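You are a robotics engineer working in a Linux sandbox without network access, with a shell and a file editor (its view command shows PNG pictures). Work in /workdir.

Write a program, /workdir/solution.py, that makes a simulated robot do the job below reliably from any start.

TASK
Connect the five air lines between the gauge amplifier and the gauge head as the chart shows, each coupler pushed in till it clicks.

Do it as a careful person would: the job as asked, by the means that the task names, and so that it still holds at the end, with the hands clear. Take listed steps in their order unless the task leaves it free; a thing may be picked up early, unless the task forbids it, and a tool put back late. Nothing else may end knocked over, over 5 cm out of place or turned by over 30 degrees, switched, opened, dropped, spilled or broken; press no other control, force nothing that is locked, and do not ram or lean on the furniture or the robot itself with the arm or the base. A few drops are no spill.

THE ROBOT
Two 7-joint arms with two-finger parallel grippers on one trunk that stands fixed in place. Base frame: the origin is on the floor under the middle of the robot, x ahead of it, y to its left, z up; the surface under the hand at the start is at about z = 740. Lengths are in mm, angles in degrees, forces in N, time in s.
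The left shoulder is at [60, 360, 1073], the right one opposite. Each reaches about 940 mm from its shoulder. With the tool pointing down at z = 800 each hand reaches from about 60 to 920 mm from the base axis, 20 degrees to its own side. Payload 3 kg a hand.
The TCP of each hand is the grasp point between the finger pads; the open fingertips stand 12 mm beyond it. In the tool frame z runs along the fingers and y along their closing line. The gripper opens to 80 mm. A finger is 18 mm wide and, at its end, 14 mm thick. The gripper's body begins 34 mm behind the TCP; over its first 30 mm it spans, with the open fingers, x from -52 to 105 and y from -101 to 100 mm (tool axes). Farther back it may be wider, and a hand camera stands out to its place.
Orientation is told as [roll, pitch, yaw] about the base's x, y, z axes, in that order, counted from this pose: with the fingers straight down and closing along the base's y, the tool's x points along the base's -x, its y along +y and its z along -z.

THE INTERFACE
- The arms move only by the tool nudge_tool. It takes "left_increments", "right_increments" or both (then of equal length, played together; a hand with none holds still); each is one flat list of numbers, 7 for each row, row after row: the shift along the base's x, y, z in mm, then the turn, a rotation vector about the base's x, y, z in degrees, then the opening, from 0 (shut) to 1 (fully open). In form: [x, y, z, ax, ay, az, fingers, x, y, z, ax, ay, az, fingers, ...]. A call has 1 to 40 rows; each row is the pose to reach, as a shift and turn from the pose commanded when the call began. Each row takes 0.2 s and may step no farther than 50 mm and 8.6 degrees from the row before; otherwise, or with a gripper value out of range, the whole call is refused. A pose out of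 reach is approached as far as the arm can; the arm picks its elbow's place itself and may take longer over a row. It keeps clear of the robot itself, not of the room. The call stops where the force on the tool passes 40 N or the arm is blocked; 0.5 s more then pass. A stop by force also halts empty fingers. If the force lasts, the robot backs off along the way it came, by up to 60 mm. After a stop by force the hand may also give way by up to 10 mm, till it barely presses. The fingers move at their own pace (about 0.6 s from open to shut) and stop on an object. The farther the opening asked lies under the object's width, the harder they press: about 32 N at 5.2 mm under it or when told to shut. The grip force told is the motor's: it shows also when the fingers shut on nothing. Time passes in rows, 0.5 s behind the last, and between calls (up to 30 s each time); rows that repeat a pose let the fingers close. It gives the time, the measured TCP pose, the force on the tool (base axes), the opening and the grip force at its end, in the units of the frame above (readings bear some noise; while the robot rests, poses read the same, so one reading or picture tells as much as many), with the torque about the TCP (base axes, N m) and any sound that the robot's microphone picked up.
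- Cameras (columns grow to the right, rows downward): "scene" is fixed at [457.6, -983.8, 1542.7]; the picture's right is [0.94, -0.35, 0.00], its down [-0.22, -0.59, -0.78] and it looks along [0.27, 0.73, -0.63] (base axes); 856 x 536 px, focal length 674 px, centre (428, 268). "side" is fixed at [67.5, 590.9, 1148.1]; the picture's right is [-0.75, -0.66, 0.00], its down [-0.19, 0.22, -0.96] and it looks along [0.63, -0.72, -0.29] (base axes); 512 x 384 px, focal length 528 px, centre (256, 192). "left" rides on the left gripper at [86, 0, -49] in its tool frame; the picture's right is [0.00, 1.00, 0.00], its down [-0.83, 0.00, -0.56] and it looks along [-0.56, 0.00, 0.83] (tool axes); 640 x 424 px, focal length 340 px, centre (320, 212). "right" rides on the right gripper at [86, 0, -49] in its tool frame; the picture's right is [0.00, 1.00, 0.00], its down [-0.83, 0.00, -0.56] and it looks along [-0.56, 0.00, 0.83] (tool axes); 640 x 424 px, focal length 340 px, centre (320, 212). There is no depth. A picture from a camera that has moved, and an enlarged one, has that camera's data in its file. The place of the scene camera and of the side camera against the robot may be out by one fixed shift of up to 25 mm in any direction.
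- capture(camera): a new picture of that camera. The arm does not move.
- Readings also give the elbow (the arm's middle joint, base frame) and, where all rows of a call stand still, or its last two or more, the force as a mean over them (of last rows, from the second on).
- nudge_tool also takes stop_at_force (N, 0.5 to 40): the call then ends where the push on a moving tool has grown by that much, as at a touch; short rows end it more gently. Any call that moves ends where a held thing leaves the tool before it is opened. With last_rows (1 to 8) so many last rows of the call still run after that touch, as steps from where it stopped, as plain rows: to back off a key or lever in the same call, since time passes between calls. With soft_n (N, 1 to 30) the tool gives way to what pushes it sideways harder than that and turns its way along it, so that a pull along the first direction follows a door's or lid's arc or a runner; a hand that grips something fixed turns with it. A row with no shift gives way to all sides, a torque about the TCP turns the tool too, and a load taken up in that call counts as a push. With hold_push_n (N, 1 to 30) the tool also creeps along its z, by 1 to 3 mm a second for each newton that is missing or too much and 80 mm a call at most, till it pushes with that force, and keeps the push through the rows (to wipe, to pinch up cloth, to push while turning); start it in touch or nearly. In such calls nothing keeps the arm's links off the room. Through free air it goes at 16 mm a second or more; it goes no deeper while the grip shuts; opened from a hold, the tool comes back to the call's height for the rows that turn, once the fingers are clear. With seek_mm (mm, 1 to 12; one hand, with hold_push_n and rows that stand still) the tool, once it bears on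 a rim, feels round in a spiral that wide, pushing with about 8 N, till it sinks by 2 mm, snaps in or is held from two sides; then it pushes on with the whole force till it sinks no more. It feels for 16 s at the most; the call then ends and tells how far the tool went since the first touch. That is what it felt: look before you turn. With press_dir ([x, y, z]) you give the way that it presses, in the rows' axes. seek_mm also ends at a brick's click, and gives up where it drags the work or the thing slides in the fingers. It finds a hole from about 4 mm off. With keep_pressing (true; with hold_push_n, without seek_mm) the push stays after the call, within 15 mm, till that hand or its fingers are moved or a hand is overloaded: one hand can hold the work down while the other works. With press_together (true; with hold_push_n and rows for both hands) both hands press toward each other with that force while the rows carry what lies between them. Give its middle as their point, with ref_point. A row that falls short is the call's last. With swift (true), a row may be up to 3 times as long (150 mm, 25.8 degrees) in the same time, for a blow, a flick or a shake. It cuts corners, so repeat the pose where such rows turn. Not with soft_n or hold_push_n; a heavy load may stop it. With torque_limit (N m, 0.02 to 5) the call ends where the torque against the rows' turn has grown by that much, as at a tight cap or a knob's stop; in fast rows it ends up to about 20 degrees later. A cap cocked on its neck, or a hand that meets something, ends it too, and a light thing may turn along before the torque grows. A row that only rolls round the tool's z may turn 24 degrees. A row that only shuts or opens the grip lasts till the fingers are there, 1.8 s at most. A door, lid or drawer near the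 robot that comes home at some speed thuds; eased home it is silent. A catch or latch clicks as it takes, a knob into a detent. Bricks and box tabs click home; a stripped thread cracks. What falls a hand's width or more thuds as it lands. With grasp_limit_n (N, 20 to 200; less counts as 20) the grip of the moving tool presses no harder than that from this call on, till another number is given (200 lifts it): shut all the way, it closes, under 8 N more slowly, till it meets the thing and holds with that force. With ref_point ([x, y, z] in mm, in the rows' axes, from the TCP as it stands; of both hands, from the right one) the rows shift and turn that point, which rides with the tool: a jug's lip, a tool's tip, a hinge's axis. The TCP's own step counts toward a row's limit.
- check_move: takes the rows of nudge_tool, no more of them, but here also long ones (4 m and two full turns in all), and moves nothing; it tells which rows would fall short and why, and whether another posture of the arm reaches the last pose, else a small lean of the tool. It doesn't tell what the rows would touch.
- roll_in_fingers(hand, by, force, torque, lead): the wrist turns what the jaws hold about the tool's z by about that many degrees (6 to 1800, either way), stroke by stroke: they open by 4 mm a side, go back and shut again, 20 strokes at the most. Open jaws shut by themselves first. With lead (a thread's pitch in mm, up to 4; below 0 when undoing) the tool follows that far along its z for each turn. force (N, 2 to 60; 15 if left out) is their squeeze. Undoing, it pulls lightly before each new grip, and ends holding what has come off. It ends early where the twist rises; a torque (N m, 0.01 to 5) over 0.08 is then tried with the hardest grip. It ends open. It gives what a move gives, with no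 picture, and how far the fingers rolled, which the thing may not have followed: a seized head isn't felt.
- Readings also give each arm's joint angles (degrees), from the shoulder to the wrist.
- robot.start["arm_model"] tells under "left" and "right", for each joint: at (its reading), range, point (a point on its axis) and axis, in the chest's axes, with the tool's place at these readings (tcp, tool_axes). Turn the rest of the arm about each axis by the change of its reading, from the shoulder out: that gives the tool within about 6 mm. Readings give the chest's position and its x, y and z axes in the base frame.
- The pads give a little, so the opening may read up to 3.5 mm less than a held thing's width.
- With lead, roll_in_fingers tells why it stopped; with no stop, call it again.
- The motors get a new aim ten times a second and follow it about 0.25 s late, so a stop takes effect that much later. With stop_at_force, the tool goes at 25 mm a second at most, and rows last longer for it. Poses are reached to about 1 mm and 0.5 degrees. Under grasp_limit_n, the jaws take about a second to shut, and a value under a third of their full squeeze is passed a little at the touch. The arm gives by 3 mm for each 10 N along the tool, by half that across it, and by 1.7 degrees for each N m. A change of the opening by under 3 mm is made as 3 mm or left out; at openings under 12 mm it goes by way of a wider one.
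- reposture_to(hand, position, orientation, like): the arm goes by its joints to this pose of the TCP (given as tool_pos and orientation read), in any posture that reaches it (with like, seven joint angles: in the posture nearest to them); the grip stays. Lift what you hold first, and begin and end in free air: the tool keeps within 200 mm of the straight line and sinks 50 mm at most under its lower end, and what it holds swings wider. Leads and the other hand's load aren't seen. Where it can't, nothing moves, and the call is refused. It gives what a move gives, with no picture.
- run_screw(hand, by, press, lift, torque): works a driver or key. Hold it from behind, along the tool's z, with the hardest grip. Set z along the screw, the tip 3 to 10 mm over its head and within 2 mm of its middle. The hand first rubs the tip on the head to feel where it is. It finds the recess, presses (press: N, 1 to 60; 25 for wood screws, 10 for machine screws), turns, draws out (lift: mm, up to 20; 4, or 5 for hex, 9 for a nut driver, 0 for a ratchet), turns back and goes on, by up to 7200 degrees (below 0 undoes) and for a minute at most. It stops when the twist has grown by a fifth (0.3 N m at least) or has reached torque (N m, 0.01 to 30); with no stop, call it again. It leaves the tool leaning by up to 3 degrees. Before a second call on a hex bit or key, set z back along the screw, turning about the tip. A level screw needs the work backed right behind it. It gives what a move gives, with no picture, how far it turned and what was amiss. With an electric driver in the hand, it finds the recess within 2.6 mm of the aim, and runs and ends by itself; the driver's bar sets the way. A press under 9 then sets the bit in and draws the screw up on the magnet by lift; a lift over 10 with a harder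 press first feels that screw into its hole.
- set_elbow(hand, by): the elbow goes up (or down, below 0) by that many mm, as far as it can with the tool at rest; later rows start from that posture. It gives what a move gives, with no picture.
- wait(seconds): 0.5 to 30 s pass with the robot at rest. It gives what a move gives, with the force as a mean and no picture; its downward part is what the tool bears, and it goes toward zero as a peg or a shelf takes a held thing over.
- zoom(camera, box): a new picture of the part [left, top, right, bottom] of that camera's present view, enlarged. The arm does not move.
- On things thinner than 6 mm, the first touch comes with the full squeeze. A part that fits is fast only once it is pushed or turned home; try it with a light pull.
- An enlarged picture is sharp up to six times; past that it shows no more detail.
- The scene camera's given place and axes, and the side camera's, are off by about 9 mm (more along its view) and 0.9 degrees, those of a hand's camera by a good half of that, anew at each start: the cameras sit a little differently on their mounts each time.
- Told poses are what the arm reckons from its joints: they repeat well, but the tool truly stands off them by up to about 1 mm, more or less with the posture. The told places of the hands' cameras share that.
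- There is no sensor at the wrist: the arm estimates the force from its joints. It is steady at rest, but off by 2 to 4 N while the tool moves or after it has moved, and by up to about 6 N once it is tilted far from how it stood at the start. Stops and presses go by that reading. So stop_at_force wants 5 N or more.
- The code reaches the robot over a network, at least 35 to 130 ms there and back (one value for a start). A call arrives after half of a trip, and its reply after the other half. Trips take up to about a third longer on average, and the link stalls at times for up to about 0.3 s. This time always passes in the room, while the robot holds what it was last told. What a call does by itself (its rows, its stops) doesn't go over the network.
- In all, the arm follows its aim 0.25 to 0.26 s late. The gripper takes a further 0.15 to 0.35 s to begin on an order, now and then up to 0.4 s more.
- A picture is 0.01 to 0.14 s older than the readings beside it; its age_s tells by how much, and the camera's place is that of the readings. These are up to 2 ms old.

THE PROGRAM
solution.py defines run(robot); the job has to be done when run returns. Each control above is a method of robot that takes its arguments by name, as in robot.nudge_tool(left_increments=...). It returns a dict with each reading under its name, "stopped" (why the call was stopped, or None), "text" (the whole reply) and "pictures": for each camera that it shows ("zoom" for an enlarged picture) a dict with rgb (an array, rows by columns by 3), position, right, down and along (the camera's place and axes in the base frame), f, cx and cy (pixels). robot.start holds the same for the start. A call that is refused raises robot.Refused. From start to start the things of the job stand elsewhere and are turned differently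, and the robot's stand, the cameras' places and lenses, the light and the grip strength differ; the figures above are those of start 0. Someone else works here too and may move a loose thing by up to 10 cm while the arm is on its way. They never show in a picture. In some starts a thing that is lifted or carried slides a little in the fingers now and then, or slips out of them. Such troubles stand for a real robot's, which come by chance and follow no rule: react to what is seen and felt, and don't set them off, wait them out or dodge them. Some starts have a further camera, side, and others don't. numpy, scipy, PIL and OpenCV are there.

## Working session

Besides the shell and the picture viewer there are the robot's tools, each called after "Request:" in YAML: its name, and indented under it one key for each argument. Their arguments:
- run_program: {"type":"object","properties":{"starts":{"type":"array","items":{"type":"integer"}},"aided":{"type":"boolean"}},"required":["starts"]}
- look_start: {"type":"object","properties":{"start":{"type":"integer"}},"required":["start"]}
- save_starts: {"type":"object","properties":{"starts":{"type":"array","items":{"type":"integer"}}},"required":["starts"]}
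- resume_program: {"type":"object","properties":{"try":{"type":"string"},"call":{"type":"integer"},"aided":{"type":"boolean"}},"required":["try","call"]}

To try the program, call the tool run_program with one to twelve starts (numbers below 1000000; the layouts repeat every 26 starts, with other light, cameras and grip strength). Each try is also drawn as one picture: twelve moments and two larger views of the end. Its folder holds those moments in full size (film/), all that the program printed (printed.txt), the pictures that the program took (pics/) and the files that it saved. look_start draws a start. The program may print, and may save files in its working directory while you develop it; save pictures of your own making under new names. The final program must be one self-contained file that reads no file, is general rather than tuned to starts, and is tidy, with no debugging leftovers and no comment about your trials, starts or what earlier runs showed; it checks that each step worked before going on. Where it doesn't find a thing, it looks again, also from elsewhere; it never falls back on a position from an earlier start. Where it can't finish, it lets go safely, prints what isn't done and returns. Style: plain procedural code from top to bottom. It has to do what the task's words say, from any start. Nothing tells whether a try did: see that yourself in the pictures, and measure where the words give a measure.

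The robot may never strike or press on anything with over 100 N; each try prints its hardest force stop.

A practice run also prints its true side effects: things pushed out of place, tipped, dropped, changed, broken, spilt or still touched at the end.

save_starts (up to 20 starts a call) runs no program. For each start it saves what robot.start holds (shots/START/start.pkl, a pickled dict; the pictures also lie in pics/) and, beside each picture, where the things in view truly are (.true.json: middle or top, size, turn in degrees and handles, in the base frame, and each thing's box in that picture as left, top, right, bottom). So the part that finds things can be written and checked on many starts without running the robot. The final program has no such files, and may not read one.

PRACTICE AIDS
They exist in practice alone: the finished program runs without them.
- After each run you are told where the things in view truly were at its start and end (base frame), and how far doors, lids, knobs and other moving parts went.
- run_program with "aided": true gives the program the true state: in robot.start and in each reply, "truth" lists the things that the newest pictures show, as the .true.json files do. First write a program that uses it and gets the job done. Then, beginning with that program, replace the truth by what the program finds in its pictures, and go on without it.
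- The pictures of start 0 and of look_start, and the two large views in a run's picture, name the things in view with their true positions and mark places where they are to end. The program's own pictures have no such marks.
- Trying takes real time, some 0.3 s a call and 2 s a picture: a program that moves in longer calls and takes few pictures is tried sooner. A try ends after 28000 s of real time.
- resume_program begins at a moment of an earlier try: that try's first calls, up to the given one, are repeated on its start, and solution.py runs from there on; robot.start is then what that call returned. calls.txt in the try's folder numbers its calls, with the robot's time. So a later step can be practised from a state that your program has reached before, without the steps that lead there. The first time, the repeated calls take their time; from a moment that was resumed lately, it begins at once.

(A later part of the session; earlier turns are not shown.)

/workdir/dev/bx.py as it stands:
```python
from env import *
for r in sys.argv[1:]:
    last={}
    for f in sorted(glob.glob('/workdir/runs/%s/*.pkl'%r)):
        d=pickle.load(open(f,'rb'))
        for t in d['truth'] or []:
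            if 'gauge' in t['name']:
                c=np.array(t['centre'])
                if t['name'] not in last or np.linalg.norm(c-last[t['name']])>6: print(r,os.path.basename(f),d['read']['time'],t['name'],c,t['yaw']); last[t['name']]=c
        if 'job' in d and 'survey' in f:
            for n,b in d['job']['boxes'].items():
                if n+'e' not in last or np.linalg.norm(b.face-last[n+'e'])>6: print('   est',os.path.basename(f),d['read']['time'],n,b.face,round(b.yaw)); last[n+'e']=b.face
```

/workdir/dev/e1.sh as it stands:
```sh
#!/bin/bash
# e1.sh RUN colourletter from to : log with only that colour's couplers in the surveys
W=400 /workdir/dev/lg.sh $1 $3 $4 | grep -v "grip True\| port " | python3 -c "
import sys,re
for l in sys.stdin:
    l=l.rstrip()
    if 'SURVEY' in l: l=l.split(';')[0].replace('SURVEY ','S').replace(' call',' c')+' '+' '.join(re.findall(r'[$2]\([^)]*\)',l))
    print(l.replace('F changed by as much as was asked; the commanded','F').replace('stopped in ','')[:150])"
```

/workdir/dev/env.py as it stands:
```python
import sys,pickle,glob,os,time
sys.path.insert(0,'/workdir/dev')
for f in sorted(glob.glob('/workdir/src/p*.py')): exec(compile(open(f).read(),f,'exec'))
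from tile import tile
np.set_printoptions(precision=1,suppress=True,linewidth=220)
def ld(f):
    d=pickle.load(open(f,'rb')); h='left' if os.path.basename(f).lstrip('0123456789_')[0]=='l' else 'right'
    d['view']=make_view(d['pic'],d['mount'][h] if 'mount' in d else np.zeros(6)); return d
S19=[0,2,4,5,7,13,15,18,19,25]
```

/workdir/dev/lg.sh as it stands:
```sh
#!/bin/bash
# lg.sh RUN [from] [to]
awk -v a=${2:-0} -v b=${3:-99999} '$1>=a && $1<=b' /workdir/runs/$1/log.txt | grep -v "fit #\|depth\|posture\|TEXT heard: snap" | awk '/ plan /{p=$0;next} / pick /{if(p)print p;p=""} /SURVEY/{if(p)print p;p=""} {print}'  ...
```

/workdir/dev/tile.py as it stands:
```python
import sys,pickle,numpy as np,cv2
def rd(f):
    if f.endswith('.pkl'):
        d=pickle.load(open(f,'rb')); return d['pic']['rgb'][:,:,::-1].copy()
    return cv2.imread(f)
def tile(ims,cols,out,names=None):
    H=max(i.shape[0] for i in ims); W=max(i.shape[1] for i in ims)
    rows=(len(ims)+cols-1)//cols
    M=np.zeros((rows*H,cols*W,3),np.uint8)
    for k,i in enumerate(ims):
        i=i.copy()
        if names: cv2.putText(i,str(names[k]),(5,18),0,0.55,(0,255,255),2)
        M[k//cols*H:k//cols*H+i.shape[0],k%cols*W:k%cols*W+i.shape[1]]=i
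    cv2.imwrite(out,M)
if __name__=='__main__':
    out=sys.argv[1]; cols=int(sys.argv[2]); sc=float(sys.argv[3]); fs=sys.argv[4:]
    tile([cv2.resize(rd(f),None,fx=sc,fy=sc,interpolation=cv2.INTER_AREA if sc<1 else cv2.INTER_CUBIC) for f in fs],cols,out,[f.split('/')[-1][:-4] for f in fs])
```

```bash
cd /workdir && dev/e1.sh 028_start115 yw 0 700 | head -120; cd dev; python3 bx.py 028_start115 | head -40
```

```text
 22.3 box amp True [754.3 128.9 767.6] 0.5 -0.2
 35.9 box head True [ 725.1 -139.7 769. ] 4.4 0.6
 39.7 chart [('b', 0, 2), ('r', 1, 4), ('y', 2, 0), ('g', 3, 3), ('w', 4, 1)]
 42.8 S#1 c 36 0 in w(649,-367,-97) w(726,181,82) y(680,-192,-105) y(765,356,67)
 47.8 plan None
 47.8 pick white None
 51.5 S#3 c 41 0 in w(649,-367,-97) w(726,181,82) y(681,-194,-105) y(764,356,67)
 56.7 plan None
 56.7 pick white None
 60.5 S#5 c 46 0 in w(649,-367,-97) w(727,183,82) y(680,-192,-105) y(765,356,67)
 66.0 STOP call 49 row 16 (left hand): F [(([732.2, 126.8, 758.1]), ([ 1.7, 1.5, -0.5]))]
 69.9 STOP call 50 row 15 (left hand): F [(([671.7, 126.9, 757.9]), ([0.7, 1.8, 2.8]))]
 79.8 RAKED left [731.5 127.5 754.8] 58
 60.5 plan right hose rpy [ 0. 0. 47.] z 752.8 open 24 cost 192
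 82.8 S#6 c 57 0 in w(666,183,89) w(649,-367,-97) y(681,-194,-105) y(757,340,59)
 86.9 plan None
 86.9 pick white None
 89.9 S#8 c 62 0 in w(652,-368,-90) w(666,182,89) y(759,339,59) y(683,-194,-112)
 99.2 STOP call 66 row 11 (left hand): F [(([632.4, 127.1, 756.9]), ([0.5, 1.3, 3.5]))]
 108.6 RAKED left [675. 127.9 754.8] 56
 89.9 plan right hose rpy [ 0. 0. 45.] z 752.8 open 24 cost 191
 111.3 S#9 c 73 0 in w(649,-367,-97) w(626,183,89) y(682,-193,-97) y(745,322,52)
 131.7 RAKED right [ 704.4 -165.7 754.8] 33
 111.3 plan left hose rpy [ 0. 0. 21.] z 752.8 open 24 cost 163
 134.4 S#10 c 84 0 in w(650,-368,-75) w(626,183,89) y(605,-203,-97) y(746,320,45)
 142.1 plan right sleeve rpy [ 0. -7. -92.] z 757.6 open 26 cost 3 direct
 147.1 pick yellow width 13.4 z 757.7
 181.0 PLUG yellow head True True
 184.2 S#15 c 109 1 in w(649,-366,-67) w(626,183,89) y(761,352,52)
 191.0 plan left sleeve rpy [ 0. 3. 51.] z 754.1 open 26 cost 6 direct
 195.9 pick yellow width 13.6 z 753.8
 208.3 grip False 13.6 [-10.5 -0.8 6.2] 0.8/-8
 220.5 REGRIP 13.8 [783.9 129.8 813.9]
 232.9 hold True [717.1 128.7 777.3] [10.6 -4.8 -6.5] 13.8
 236.3 hold True [716.1 129.5 776.6] [ 8.5 -5.4 1.7] 13.8
 275.9 PLUG yellow amp True True
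 279.1 S#24 c 159 2 in w(649,-366,-67) w(626,183,89)
 286.0 plan right sleeve rpy [ 11. -0. -49.] z 757.8 open 26 cost 23 direct
 290.9 pick blue width 13.4 z 758.0
 301.8 grip False 13.4 [-11. -0.2 8.9] 0.5/-8
 314.2 REGRIP 13.8 [ 756.6 -137.8 815.1]
 347.0 PLUG blue head True True
 350.0 S#31 c 193 3 in w(649,-367,-67) w(626,183,89)
 354.8 plan left hose rpy [ 0. 0. 57.] z 752.8 open 16 cost 72
 361.8 pick hose blue width 2.1 at [585.2 40.3 752.6]
 361.8 tow to [540. -80. 752.6] 156
 373.8 STOP call 204 row 3 (left hand): F p [(([545.9, -62.2, 826.2]), ([ 3.8, 2. , -1. ]))]
 378.4 STOP call 206 row 3 (left hand): F p [(([550.7, -58.6, 858.4]), ([ 4.1, 3.2, -0.9]))]
 392.6 LAID blue [ 548.5 -59.3 1039.7]
 396.5 S#32 c 211 3 in w(649,-368,-67) w(625,174,97)
 403.4 plan left sleeve rpy [-1. -3. 31.] z 757.6 open 27 cost 20 direct
 408.4 pick blue width 13.4 z 757.5
 418.9 grip False 13.4 [-11.5 -1. 10. ] -2.4/-8
 431.9 REGRIP 13.5 [785.2 130.4 817.1]
 459.6 PLUG blue amp True True
 459.6 STOP call 241 row 8 (left hand): F passed its limit at 45 N [(([ 633.9, 241.4, 1031.6]), ([ 6.4, -0.3, -5.9])), (([ 548.5, -266.5, 1163.7]), ([
 461.8 STOP call 244 row 4 (left hand): F passed its limit at 49 N [(([ 585.8, 215.5, 1054.8]), ([ 0.8, -3.3, -8.7])), (([ 516.1, -217.1, 1160. ]), ([
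 464.1 STOP call 247 row 5 (left hand): F passed its limit at 49 N [(([ 601.4, 265.8, 1060.4]), ([ 3.7, -10.4, -18.5])), (([ 554.9, -279.6, 1159.3]), 
 467.9 STOP call 250 row 4 (left hand): F passed its limit at 53 N [(([ 626.5, 220.1, 1085.3]), ([ 2.1, 0.3, -4.2])), (([ 596.1, -229.3, 1158.5]), ([-
 467.9 TEXT heard: pop
 470.5 S#39 c 252 3 in w(650,-368,-67) w(620,172,105) y(637,251,-172)
 470.5 plan left body rpy [ 0. -15. -148.] z 754.7 open 31 cost 36 direct
 477.2 pick yellow None
 493.5 S#40 c 266 2 in w(649,-367,-67) w(620,173,105) y(614,240,-135)
 493.5 plan left sleeve rpy [ 0. -8. -137.] z 757.7 open 27 cost 21 direct
 499.7 pick blue None
 515.6 S#41 c 280 2 in w(648,-368,-67) w(623,175,105) y(613,239,-135)
 515.6 plan left sleeve rpy [ 0. -8. -142.] z 757.7 open 26 cost 7 direct
 521.9 pick blue None
 537.9 S#42 c 294 2 in w(648,-368,-67) w(623,175,105) y(614,238,-135)
 542.5 STOP call 297 row 13 (left hand): F passed its limit at 146 N (the readings are fro [(([579.9, 270.7, 853.8]), ([ 1.4, -1.7, 1.4]))]
 542.5 plan left hose rpy [ 0. 0. 72.] z 752.8 open 16 cost 105
 545.9 pick hose blue None
 560.2 S#43 c 309 2 in w(648,-368,-67) w(623,175,105) y(605,253,-112)
 565.9 STOP call 312 row 7 (left hand): F passed its limit at 60 N [(([610.6, 254.2, 877.2]), ([-4.8, -0.6, 2.5]))]
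 565.9 plan left sleeve rpy [ -0. -15. -108.] z 754.7 open 26 cost 1 direct
 568.2 pick yellow None
 582.9 S#45 c 324 2 in w(648,-368,-67) w(623,175,105) y(607,253,-112)
 589.7 STOP call 327 row 13 (left hand): F passed its limit at 40 N [(([575.9, 269.1, 870.2]), ([ 1.2, -1.7, -0.5]))]
 589.7 plan left hose rpy [ 0. 0. -64.] z 752.8 open 24 cost 130
 593.2 pick hose yellow None
 607.0 S#46 c 339 2 in w(648,-368,-67) w(620,172,105) y(608,252,-112)
 612.9 STOP call 342 row 6 (left hand): F passed its limit at 49 N [(([609.3, 252. , 873. ]), ([ 0.1, -1.7, 1. ]))]
 612.9 plan left sleeve rpy [ 0. -15. -112.] z 754.7 open 26 cost 1 direct
 615.0 pick yellow None
 630.0 S#48 c 354 2 in w(649,-367,-67) w(622,174,105) y(606,254,-112)
 630.0 plan left sleeve rpy [ 0. -8. -145.] z 757.7 open 27 cost 21 direct
 636.4 pick blue None
 652.2 S#49 c 368 2 in w(648,-368,-67) w(622,175,105) y(606,254,-112)
 652.2 plan left sleeve rpy [ 0. -8. -142.] z 754.0 open 26 cost 0 direct
 658.3 pick blue None
 676.0 S#50 c 383 2 in w(648,-368,-67) w(620,172,105) y(606,254,-112)
 682.8 plan right sleeve rpy [ -0. -7. -65.] z 754.7 open 26 cost 0 direct
 687.7 pick white width 13.6 z 755.2
   est 001_survey.pkl 42.8 amplifier [754.3 128.9 767.6] 0
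   est 001_survey.pkl 42.8 gauge head [ 725.1 -139.7  769. ] 4
028_start115 002_fit1.pkl 47.8 gauge amplifier [829. 128. 820.] -90.0
028_start115 011_fit1.pkl 139.7 gauge head [ 809. -134.  795.] -85.0
028_start115 039_survey.pkl 470.5 gauge amplifier [724. 240. 815.] -74.0
   est 039_survey.pkl 470.5 gauge head [652.8  -8.1 769. ] -14
028_start115 045_survey.pkl 582.9 gauge amplifier [730. 245. 815.] -75.0
028_start115 052_fit2.pkl 682.8 gauge head [733. -29. 795.] -104.0
028_start115 075_survey.pkl 1037.3 gauge amplifier [731. 251. 815.] -76.0
028_start115 106_survey.pkl 1590.9 gauge amplifier [737. 252. 815.] -75.0
```

View /workdir/runs/028_start115/film.png

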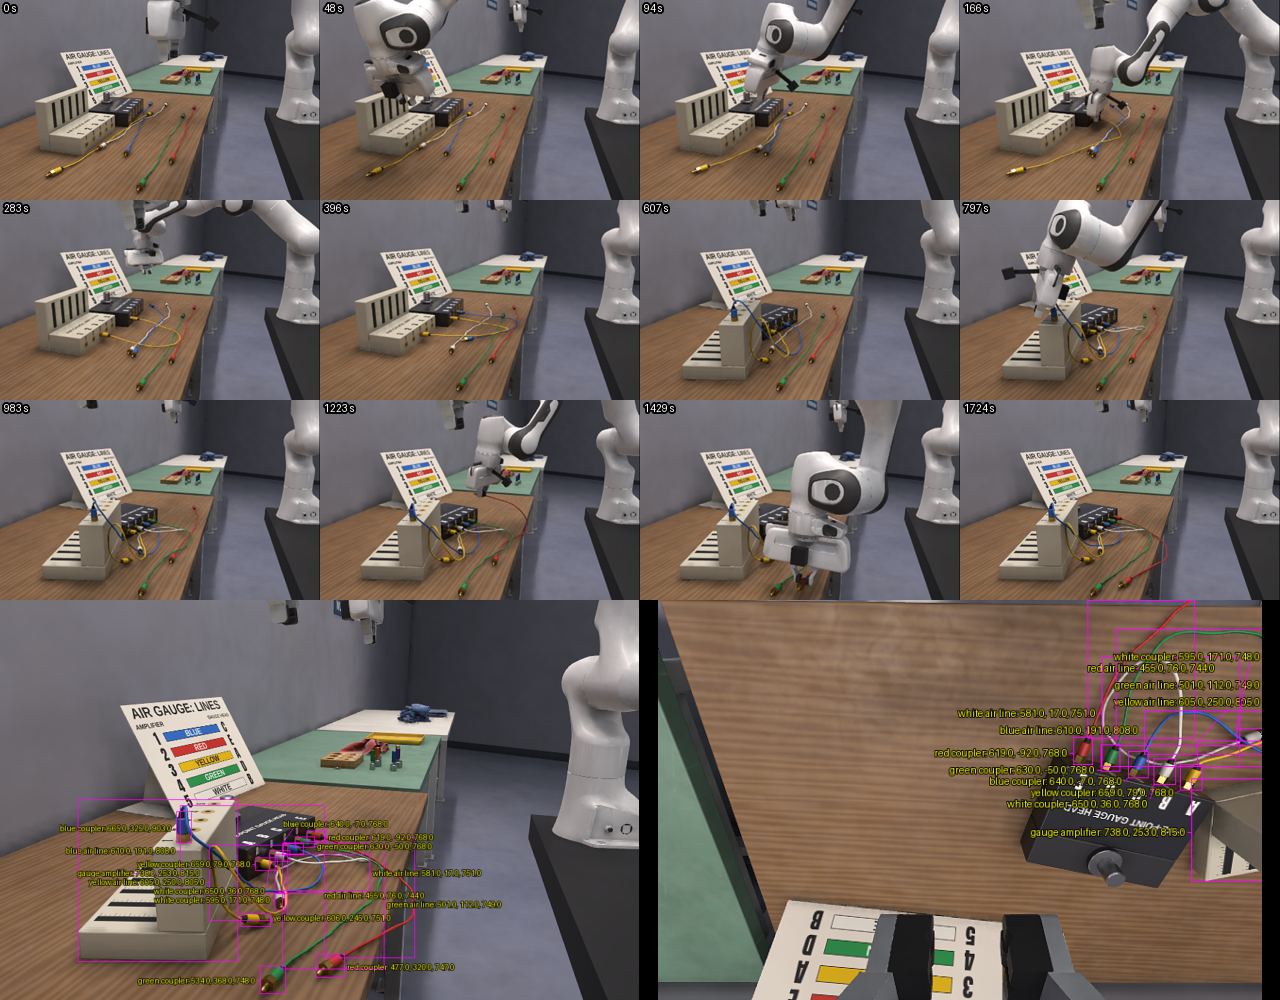

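```bash
cd /workdir && awk '$1>=400 && $1<=472' runs/028_start115/log.txt | cut -c1-260; sed -n 225,256p runs/028_start115/calls.txt | cut -c1-200; ls runs/028_start115/pics | awk -F_ '$1>=210 && $1<=256' | grep png
```

```text
 400.5   fit #33 1 blue [601.8  82.  747.4] d [-1.1 -1.3 -0.1] c 0.69 err [-0.1  0.1 -0.6] yaw -1 tilt 0/0
 400.5   plan left sleeve rpy [ 0. -8. 32.] z 757.8 open 27 cost 22 direct
 403.4   fit #34 2 blue [601.6  81.9 747. ] d [-0.2  0.  -0.4] c 0.71 err [-0.3  0.1 -1. ] yaw -2 tilt -5/0
 403.4   plan left sleeve rpy [-1. -3. 31.] z 757.6 open 27 cost 20 direct
 408.4  pick blue width 13.4 z 757.5
 418.9   port #35 blue amplifier True [754.1 130.9 767.6]
 418.9   fit #36 hand blue [716.1 194.  873.6] d [0.7 0.9 0.6] c 0.88 err [-0.8  1.   0.7] yaw 1 tilt 5/5
 418.9   grip False 13.4 [-11.5  -1.   10. ] -2.4/-8
 431.9   REGRIP 13.5 [785.2 130.4 817.1]
 438.1   port #37 blue amplifier True [753.8 130.6 767.6]
 438.1   fit #38 hand blue [716.2 195.7 870.5] d [1.  0.6 0.7] c 0.86 err [-0.8  0.7  0.5] yaw 1 tilt 0/0
 438.1   grip True 13.5 [-11.9  -0.7   9.4] -7.7/-8
 444.7    depth 6.4 [-10.2   2.8   2.6] 13.4
 444.7    depth 6.4 [-10.2   2.8   2.6] 13.4
 447.1    depth 4.9 [-8.4  2.1  1.8] 13.4
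 449.4    depth 3.5 [-8.1  0.5  3.5] 13.4
 451.8    depth 1.4 [-9.1  1.6  0.7] 13.4
 451.8    TEXT heard: snap
 454.1    depth -0.2 [-9.4  2.1  2.3] 13.4
 456.5    depth -0.3 [-10.1   4.9   1.5] 13.4
 459.6  PLUG blue amplifier True True
 459.6    STOP call 241 stopped in row 8 (left hand): the force on the tool passed its limit at 45 N (the readings are from  [(array([ 633.9,  241.4, 1031.6]), array([ 6.4, -0.3, -5.9])), (array([ 548.5, -266.5, 1163.7]), array([-3.5, -1.3,  2.6]))]
 461.8    STOP call 244 stopped in row 4 (left hand): the force on the tool passed its limit at 49 N (the readings are from  [(array([ 585.8,  215.5, 1054.8]), array([ 0.8, -3.3, -8.7])), (array([ 516.1, -217.1, 1160. ]), array([-6.3, -0.6,  1.1]))]
 464.1    STOP call 247 stopped in row 5 (left hand): the force on the tool passed its limit at 49 N (the readings are from  [(array([ 601.4,  265.8, 1060.4]), array([  3.7, -10.4, -18.5])), (array([ 554.9, -279.6, 1159.3]), array([-1. , -2.8, -0.7]))]
 467.9    STOP call 250 stopped in row 4 (left hand): the force on the tool passed its limit at 53 N (the readings are from  [(array([ 626.5,  220.1, 1085.3]), array([ 2.1,  0.3, -4.2])), (array([ 596.1, -229.3, 1158.5]), array([-0.6, -2.6, -0.6]))]
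 467.9    TEXT heard: pop
 470.5 SURVEY #39 call 252 3 in; g(534,-208,-90|0.9) g(529,344,89|0.9) r(507,-353,-75|0.9) r(482,45,79|0.0) w(650,-368,-67|1.1) w(620,172,105|0.9) y(637,251,-172|0.6)
 470.5  posture yellow amplifier ['left', -15, -15, 6]
 470.5   plan left body rpy [   0.  -15. -148.] z 754.7 open 31 cost 36 direct
225 430.3 s nudge_tool
226 431.9 s nudge_tool
227 438.1 s nudge_tool
228 438.2 s capture
229 438.5 s zoom
230 441.0 s nudge_tool
231 442.4 s nudge_tool
232 443.6 s nudge_tool
233 444.7 s nudge_tool
234 447.1 s nudge_tool
235 449.4 s nudge_tool
236 451.8 s nudge_tool
237 454.1 s nudge_tool
238 456.5 s nudge_tool
239 458.7 s nudge_tool
240 459.6 s nudge_tool
241 461.8 s nudge_tool
242 461.9 s capture
243 461.9 s capture
244 464.1 s nudge_tool
245 464.3 s capture
246 464.4 s capture
247 467.9 s nudge_tool
248 468.0 s capture
249 468.1 s capture
250 470.5 s nudge_tool
251 470.6 s capture
252 470.6 s capture
253 477.2 s nudge_tool
254 477.3 s capture
255 482.4 s nudge_tool
256 482.4 s capture
225_left.png
226_right.png
229_left.png
246_left.png
247_right.png
249_left.png
251_left.png
```

```bash
cd /workdir && ls runs/028_start115/pics | grep png | tr '\n' ' ' | cut -c1-1500; echo; ls runs/028_start115/film; cat dev/p1.py
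```

```text
000_left.png 000_right.png 000_scene.png 000_side.png 002_left.png 003_right.png 005_left.png 006_right.png 008_left.png 009_right.png 012_left.png 013_right.png 015_left.png 018_left.png 020_left.png 022_left.png 027_right.png 029_right.png 032_right.png 034_right.png 038_right.png 042_left.png 043_right.png 045_left.png 048_left.png 049_right.png 052_left.png 054_left.png 055_right.png 068_left.png 069_right.png 072_left.png 074_left.png 075_right.png 088_left.png 089_right.png 1001_left.png 1002_right.png 1004_left.png 1005_right.png 1007_left.png 1009_left.png 1022_left.png 1023_right.png 1025_left.png 1026_right.png 1028_left.png 1029_right.png 102_left.png 1031_left.png 1032_right.png 103_right.png 105_right.png 108_right.png 114_right.png 115_zoom.png 131_left.png 132_right.png 135_left.png 137_left.png 143_left.png 144_zoom.png 152_left.png 153_zoom.png 171_left.png 172_zoom.png 187_left.png 188_right.png 191_right.png 193_right.png 199_right.png 200_zoom.png 208_right.png 209_zoom.png 225_left.png 226_right.png 229_left.png 246_left.png 247_right.png 249_left.png 251_left.png 257_left.png 258_zoom.png 265_left.png 266_zoom.png 280_left.png 281_right.png 283_left.png 285_right.png 287_left.png 288_right.png 290_left.png 291_right.png 293_left.png 295_left.png 296_right.png 298_left.png 299_right.png 302_left.png 303_right.png 305_left.png 306_right.png 308_left.png 310_left.png 311_right.png 313_left.png 314_right.png 316_left.png 317_right.png 320_left.png 321_right.

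00_0s.png
01_48s.png
02_94s.png
03_166s.png
04_283s.png
05_396s.png
06_607s.png
07_797s.png
08_983s.png
09_1223s.png
10_1429s.png
11_1724s.png
from env import *
ims=[];N=[]
for a in sys.argv[1:]:
    r,n=a.split('/'); d=pickle.load(open(glob.glob('/workdir/runs/%s/%03d_*.pkl'%(r,int(n)))[0],'rb'))
    for v in d['views'][-2:]: ims.append(cv2.resize(v.rgb[...,::-1],(640,424))); N.append(a[4:])
tile(ims,2,'/workdir/dev/v/s1.png',N)
```

```bash
cd /workdir && python3 - <<'E'
import cv2,numpy as np
R='runs/028_start115/pics/'
ims=[cv2.resize(cv2.imread(R+n),(640,424)) for n in ('265_left.png','280_left.png','281_right.png','283_left.png','285_right.png','287_left.png')]
cv2.imwrite('dev/v/s1.png',np.vstack([np.hstack(ims[i:i+2]) for i in (0,2,4)]))
E
```

```text
(no output)
```

View /workdir/dev/v/s1.png

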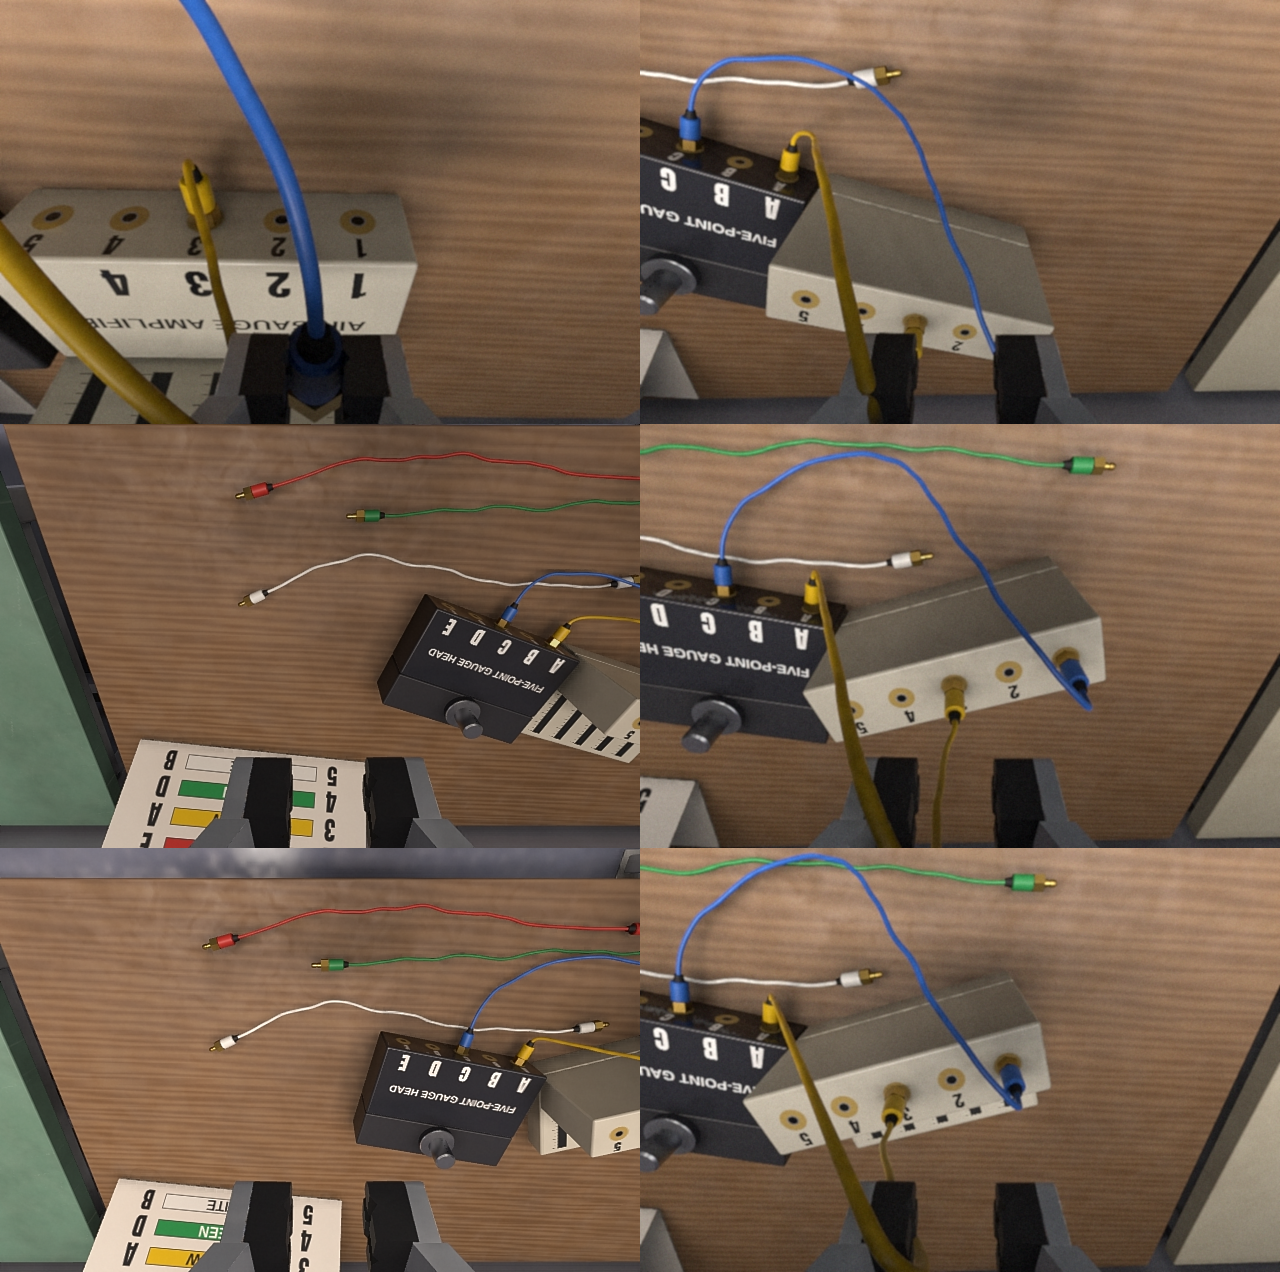

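```bash
cd /workdir && python3 - <<'E'
import cv2,numpy as np
R='runs/028_start115/pics/'
ims=[cv2.resize(cv2.imread(R+n),(640,424)) for n in ('225_left.png','246_left.png','249_left.png','251_left.png','257_left.png','258_zoom.png')]
cv2.imwrite('dev/v/s1.png',np.vstack([np.hstack(ims[i:i+2]) for i in (0,2,4)]))
E
```

```text
(no output)
```

View /workdir/dev/v/s1.png

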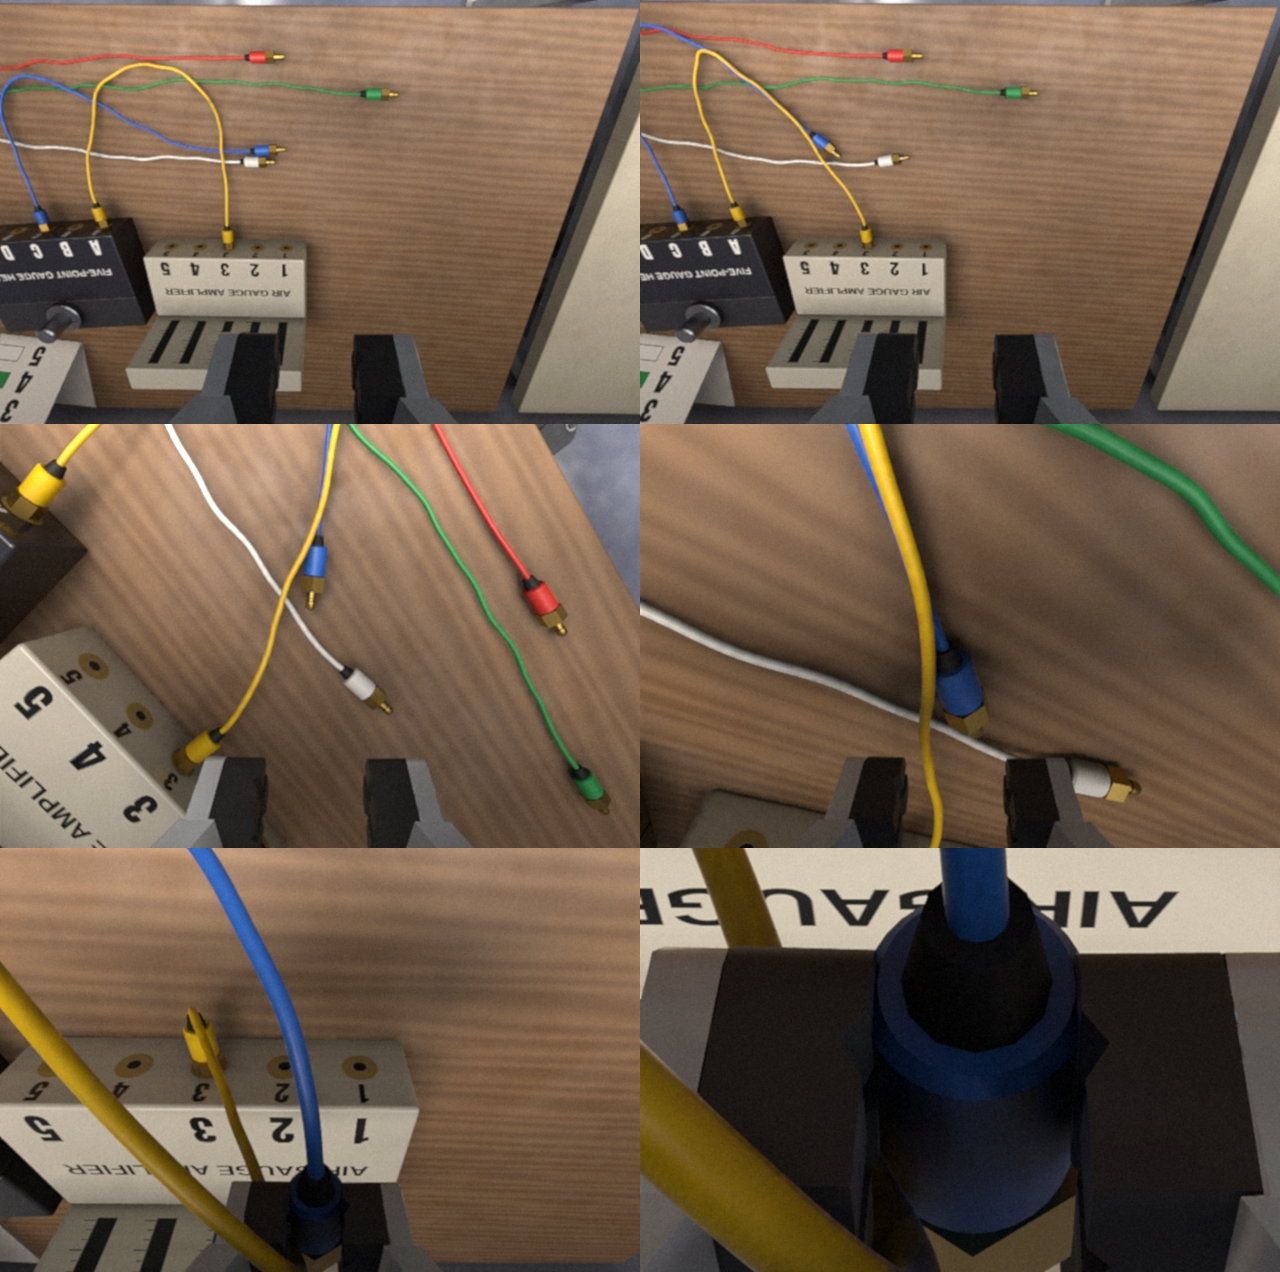

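```bash
cd /workdir && awk '$1>=360 && $1<=397' runs/028_start115/log.txt | cut -c1-300; for r in runs/028_*; do echo $r $(grep -c STOP $r/log.txt); done; grep -h STOP runs/028_start1{10,11,13,16,17,18,20,21,22,23,24}/log.txt | sed 's/array//g; s/  */ /g; s/the force on the tool/F/; s/stopped in //' | cut -c1-210; ls dev; cat dev/env.py
```

```text
 361.8  pick hose blue width 2.1 at [585.2  40.3 752.6]
 361.8  tow to [540.  -80.  752.6] 156
 373.8    STOP call 204 stopped in row 3 (left hand): the force on the tool changed by as much as was asked; the commanded p [(array([545.9, -62.2, 826.2]), array([ 3.8,  2. , -1. ]))]
 378.4    STOP call 206 stopped in row 3 (left hand): the force on the tool changed by as much as was asked; the commanded p [(array([550.7, -58.6, 858.4]), array([ 4.1,  3.2, -0.9]))]
 392.6  LAID blue [ 548.5  -59.3 1039.7]
 396.5 SURVEY #32 call 211 3 in; b(600,84,52|0.7) g(528,346,89|0.9) g(533,-209,-90|0.8) r(507,-351,-75|0.9) r(488,197,89|0.6) w(649,-368,-67|1.0) w(625,174,97|0.8)
 396.5  posture blue amplifier ['left', -8, 0, 12]
 396.5   plan left sleeve rpy [ 0. -8. 53.] z 757.7 open 26 cost 7 direct
runs/028_start110 0
runs/028_start111 3
runs/028_start113 1
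runs/028_start115 29
runs/028_start116 1
runs/028_start117 0
runs/028_start118 0
runs/028_start120 1
runs/028_start121 0
runs/028_start122 0
runs/028_start123 4
runs/028_start124 1
 101.6 STOP call 74 row 6 (right hand): F changed by as much as was asked; the commanded [(([ 653.4, -344. , 791.8]), ([ 1.9, 5. , -1.2]))]
 105.9 STOP call 75 row 7 (right hand): F changed by as much as was asked; the commanded [(([ 767.2, -347.7, 787.5]), ([-2.5, 3.5, -0.8]))]
 278.6 STOP call 172 row 7 (left hand): F changed by as much as was asked; the commanded p [(([761. , 97.4, 818.8]), ([-2.3, 0.8, 0.1]))]
 126.9 STOP call 77 row 7 (left hand): F changed by as much as was asked; the commanded p [(([735.5, 220.3, 812.1]), ([-3. , -2.2, 3.1]))]
 182.7 STOP call 102 row 7 (right hand): F changed by as much as was asked; the commanded [(([ 629.7, -156.2, 759. ]), ([ 0.4, -0.9, 1.4]))]
 319.7 STOP call 165 row 4 (left hand): F changed by as much as was asked; the commanded p [(([765. , 283.7, 791.5]), ([0. , 2.7, 2. ]))]
 72.5 STOP call 53 row 18 (left hand): F changed by as much as was asked; the commanded [(([602. , 67.5, 756.9]), ([ 1.2, 0. , -2. ]))]
 169.2 STOP call 103 row 6 (right hand): F changed by as much as was asked; the commanded [(([ 710.3, -369.7, 798.4]), ([-1.1, 0.6, 0.7]))]
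 325.4 STOP call 169 row 3 (left hand): F passed its limit at 40 N (the readings are from [(([747.4, 26.7, 814.3]), ([0. , 0.2, 0.6]))]
 326.8 STOP call 170 row 1 (left hand): F passed its limit at 40 N (the readings are from [(([747.5, 26.7, 813.9]), ([-0.2, -2. , 1.2]))]
 50.3 STOP call 42 row 7 (left hand): F changed by as much as was asked; the commanded p [(([663.7, 332.5, 760.6]), ([-0.7, 0.6, 1.9]))]
base.py
base2.py
bx.py
c1.py
c2.py
c3.py
c4.py
dbg.py
e1.py
e1.sh
e10.py
e11.py
e12.py
e13.py
e14.py
e15.py
e16.py
e17.py
e2.py
e3.py
e4.py
e5.py
e6.py
e7.py
e8.py
e9.py
ed.py
env.py
f1.py
f2.py
f3.py
g1.py
g2.py
h1.py
h2.py
k1.py
k2.py
k3.py
k4.py
l1.py
lg.sh
m1.py
m2.py
m21.pkl
m3.py
mont.py
mounts7.pkl
o1.py
p1.py
pu.py
q1.py
q2.py
q3.py
rg.py
s1.py
s2.py
sol_026.py
src_025
syn.py
t1.py
t2.py
t3.py
t4.py
t5.py
tile.py
trace.py
truth.py
undef.py
v
x1.py
x2.py
x3.py
x4.py
x5.py
x6.py
x_push.py
import sys,pickle,glob,os,time
sys.path.insert(0,'/workdir/dev')
for f in sorted(glob.glob('/workdir/src/p*.py')): exec(compile(open(f).read(),f,'exec'))
from tile import tile
np.set_printoptions(precision=1,suppress=True,linewidth=220)
def ld(f):
    d=pickle.load(open(f,'rb')); h='left' if os.path.basename(f).lstrip('0123456789_')[0]=='l' else 'right'
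    d['view']=make_view(d['pic'],d['mount'][h] if 'mount' in d else np.zeros(6)); return d
S19=[0,2,4,5,7,13,15,18,19,25]
```

```bash
cd /workdir && awk '$1>=295 && $1<=375' runs/028_start123/log.txt | sed 's/array//g; s/  */ /g; s/the force on the tool/F/; s/stopped in //'| cut -c1-220; cat dev/x6.py | head -60
```

```text
 305.0 REGRIP 14.2 [747.8 25.9 815.6]
 312.6 port #24 blue amplifier True [717.8 27.2 767.9]
 312.6 fit #25 hand blue [683.5 142.5 872.1] d [-0.3 2.2 0.8] c 0.64 err [-11.6 5.9 -2.1] yaw 14 tilt -11/1
 312.6 grip False 14.2 [-12.8 -2.3 5.1] -18.9/-8
 325.4 STOP call 169 row 3 (left hand): F passed its limit at 40 N (the readings are from [(([747.4, 26.7, 814.3]), ([0. , 0.2, 0.6]))]
 326.8 STOP call 170 row 1 (left hand): F passed its limit at 40 N (the readings are from [(([747.5, 26.7, 813.9]), ([-0.2, -2. , 1.2]))]
 330.9 REGRIP 7.6 [760.1 26.1 814.2]
 337.6 port #26 blue amplifier True [718.4 27.2 767.9]
 337.6 grip False 7.6 [-11.7 0.3 6.8] -7.9/-8
 354.8 REGRIP 14.2 [761.3 25.5 814.3]
 362.0 PLUG blue amplifier False None
exec(open('/workdir/dev/env.py').read())
R=pickle.load(open('/tmp/R.pkl','rb'))
from functools import lru_cache
@lru_cache(4)
def L(f): return pickle.load(open(f,'rb'))
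def crop(r):
    v=L(r[0])['views'][r[1]]; p=r[4]
    im=cv2.getRectSubPix(v.rgb,(48,36),tuple(map(float,p))); im=cv2.resize(im,None,fx=2.5,fy=2.5,interpolation=cv2.INTER_CUBIC)
    cv2.putText(im,'%s %.2f e%d'%(r[2].colour[0],r[2].likeness,r[3]),(1,11),0,0.4,(0,255,255),1); cv2.putText(im,r[0][23:29],(1,87),0,0.4,(0,255,255),1); return im
rng=np.random.default_rng(1)
def uniq(rs,n):
    seen={}
    for r in rs: seen.setdefault((r[0][:26],r[2].colour,tuple((r[2].centre[:2]//30))),r)
    rs=list(seen.values()); return sorted([rs[i] for i in rng.permutation(len(rs))[:n]],key=lambda r:r[0])
bad=uniq([r for r in R if r[3]>=15 and r[2].likeness>0.42],60); weak=uniq([r for r in R if r[3]<15 and r[2].likeness<0.5],36)
ims=[crop(r) for r in bad]; 
while len(ims)%12: ims.append(ims[0]*0)
ims+=[ims[0]*0]*0+[crop(r) for r in weak]
while len(ims)%12: ims.append(ims[0]*0)
cv2.imwrite('/workdir/dev/v/x1.png',np.vstack([np.hstack(ims[i:i+12]) for i in range(0,len(ims),12)])[...,::-1]); print(len(bad),len(weak))
```

```bash
cd /workdir && awk '$1>=270 && $1<=305' runs/028_start123/log.txt | sed 's/array//g; s/  */ /g; s/the force on the tool/F/; s/stopped in //'| cut -c1-220;  awk '$1>=362 && $1<=440' runs/028_start123/log.txt | grep -v depth | sed 's/array//g; s/  */ /g; s/the force on the tool/F/; s/stopped in //'| cut -c1-220; cd dev; python3 p1.py 028_start123/20 028_start123/21 028_start123/22 028_start123/23 028_start123/24 028_start123/25 028_start123/26
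```

```text
 272.9 port #20 blue amplifier True [717.5 27.2 767.9]
 272.9 fit #21 hand blue [680.5 95.6 873.4] d [-1. 0.6 0.6] c 0.85 err [-1.5 0.5 0.5] yaw -1 tilt 0/0
 272.9 grip False 13.8 [-10.2 -0.6 5.6] 0.3/-8
 285.9 REGRIP 13.9 [747.9 25.4 814.3]
 292.1 port #22 blue amplifier True [717.7 27.3 767.9]
 292.1 fit #23 hand blue [682.5 90.5 866.9] d [ 0. -1.1 -5.8] c 0.60 err [ -4.6 -1.7 -10.2] yaw -2 tilt -11/7
 292.1 grip False 13.9 [-13.8 1.2 10.2] -19.3/-8
 305.0 REGRIP 14.2 [747.8 25.9 815.6]
 362.0 PLUG blue amplifier False None
 386.9 LAID blue [ 651.8 228.9 1039.9]
 390.6 SURVEY #27 call 191 2 in; b(654,252,75|0.8) b(600,-291,-90|0.8) g(549,64,97|1.0) g(576,-490,-90|0.8) r(485,-392,-90|0.6) r(495,163,89|0.5) w(608,251,75|0.8) w(537,-296,-112|0.8)
 390.6 posture blue amplifier ['left', -8, 0, 12]
 390.6 plan left sleeve rpy [ 0. -8. 75.] z 754.0 open 26 cost 0 direct
 395.1 fit #28 1 blue [656.5 251.2 747.5] d [-0.4 1.9 -0. ] c 0.72 err [ 0. 0.5 -0.5] yaw -0 tilt 0/0
 395.1 plan left sleeve rpy [-0. -8. 72.] z 754.0 open 26 cost 0 direct
 397.6 fit #29 2 blue [656.1 251. 747. ] d [-0.3 0.4 -0.5] c 0.70 err [-0.3 0.9 -1. ] yaw -1 tilt -1/0
 397.6 plan left sleeve rpy [-0. -7. 71.] z 753.8 open 26 cost 0 direct
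 402.4 pick blue width 13.9 z 753.7
 411.4 port #30 blue amplifier True [717.7 26.8 767.9]
 411.4 fit #31 hand blue [680.9 93.7 873.7] d [-1.1 0.9 0.6] c 0.85 err [-1.1 0.7 -0.2] yaw -3 tilt 2/2
 411.4 grip True 13.9 [-10. -0.9 6.2] -5.8/-8
 427.3 TEXT heard: snap
 435.1 PLUG blue amplifier True True
 438.3 SURVEY #32 call 216 3 in; b(613,-301,-82|0.6) g(576,-490,-90|0.9) g(558,63,89|0.7) r(485,-392,-90|0.6) r(495,163,89|0.5) w(605,251,82|0.8) w(537,-296,-112|0.8)
 438.3 posture blue gauge head ['right', -8, 0, 12]
 438.3 plan right sleeve rpy [ -0. -8. -82.] z 754.0 open 26 cost 0 direct
```

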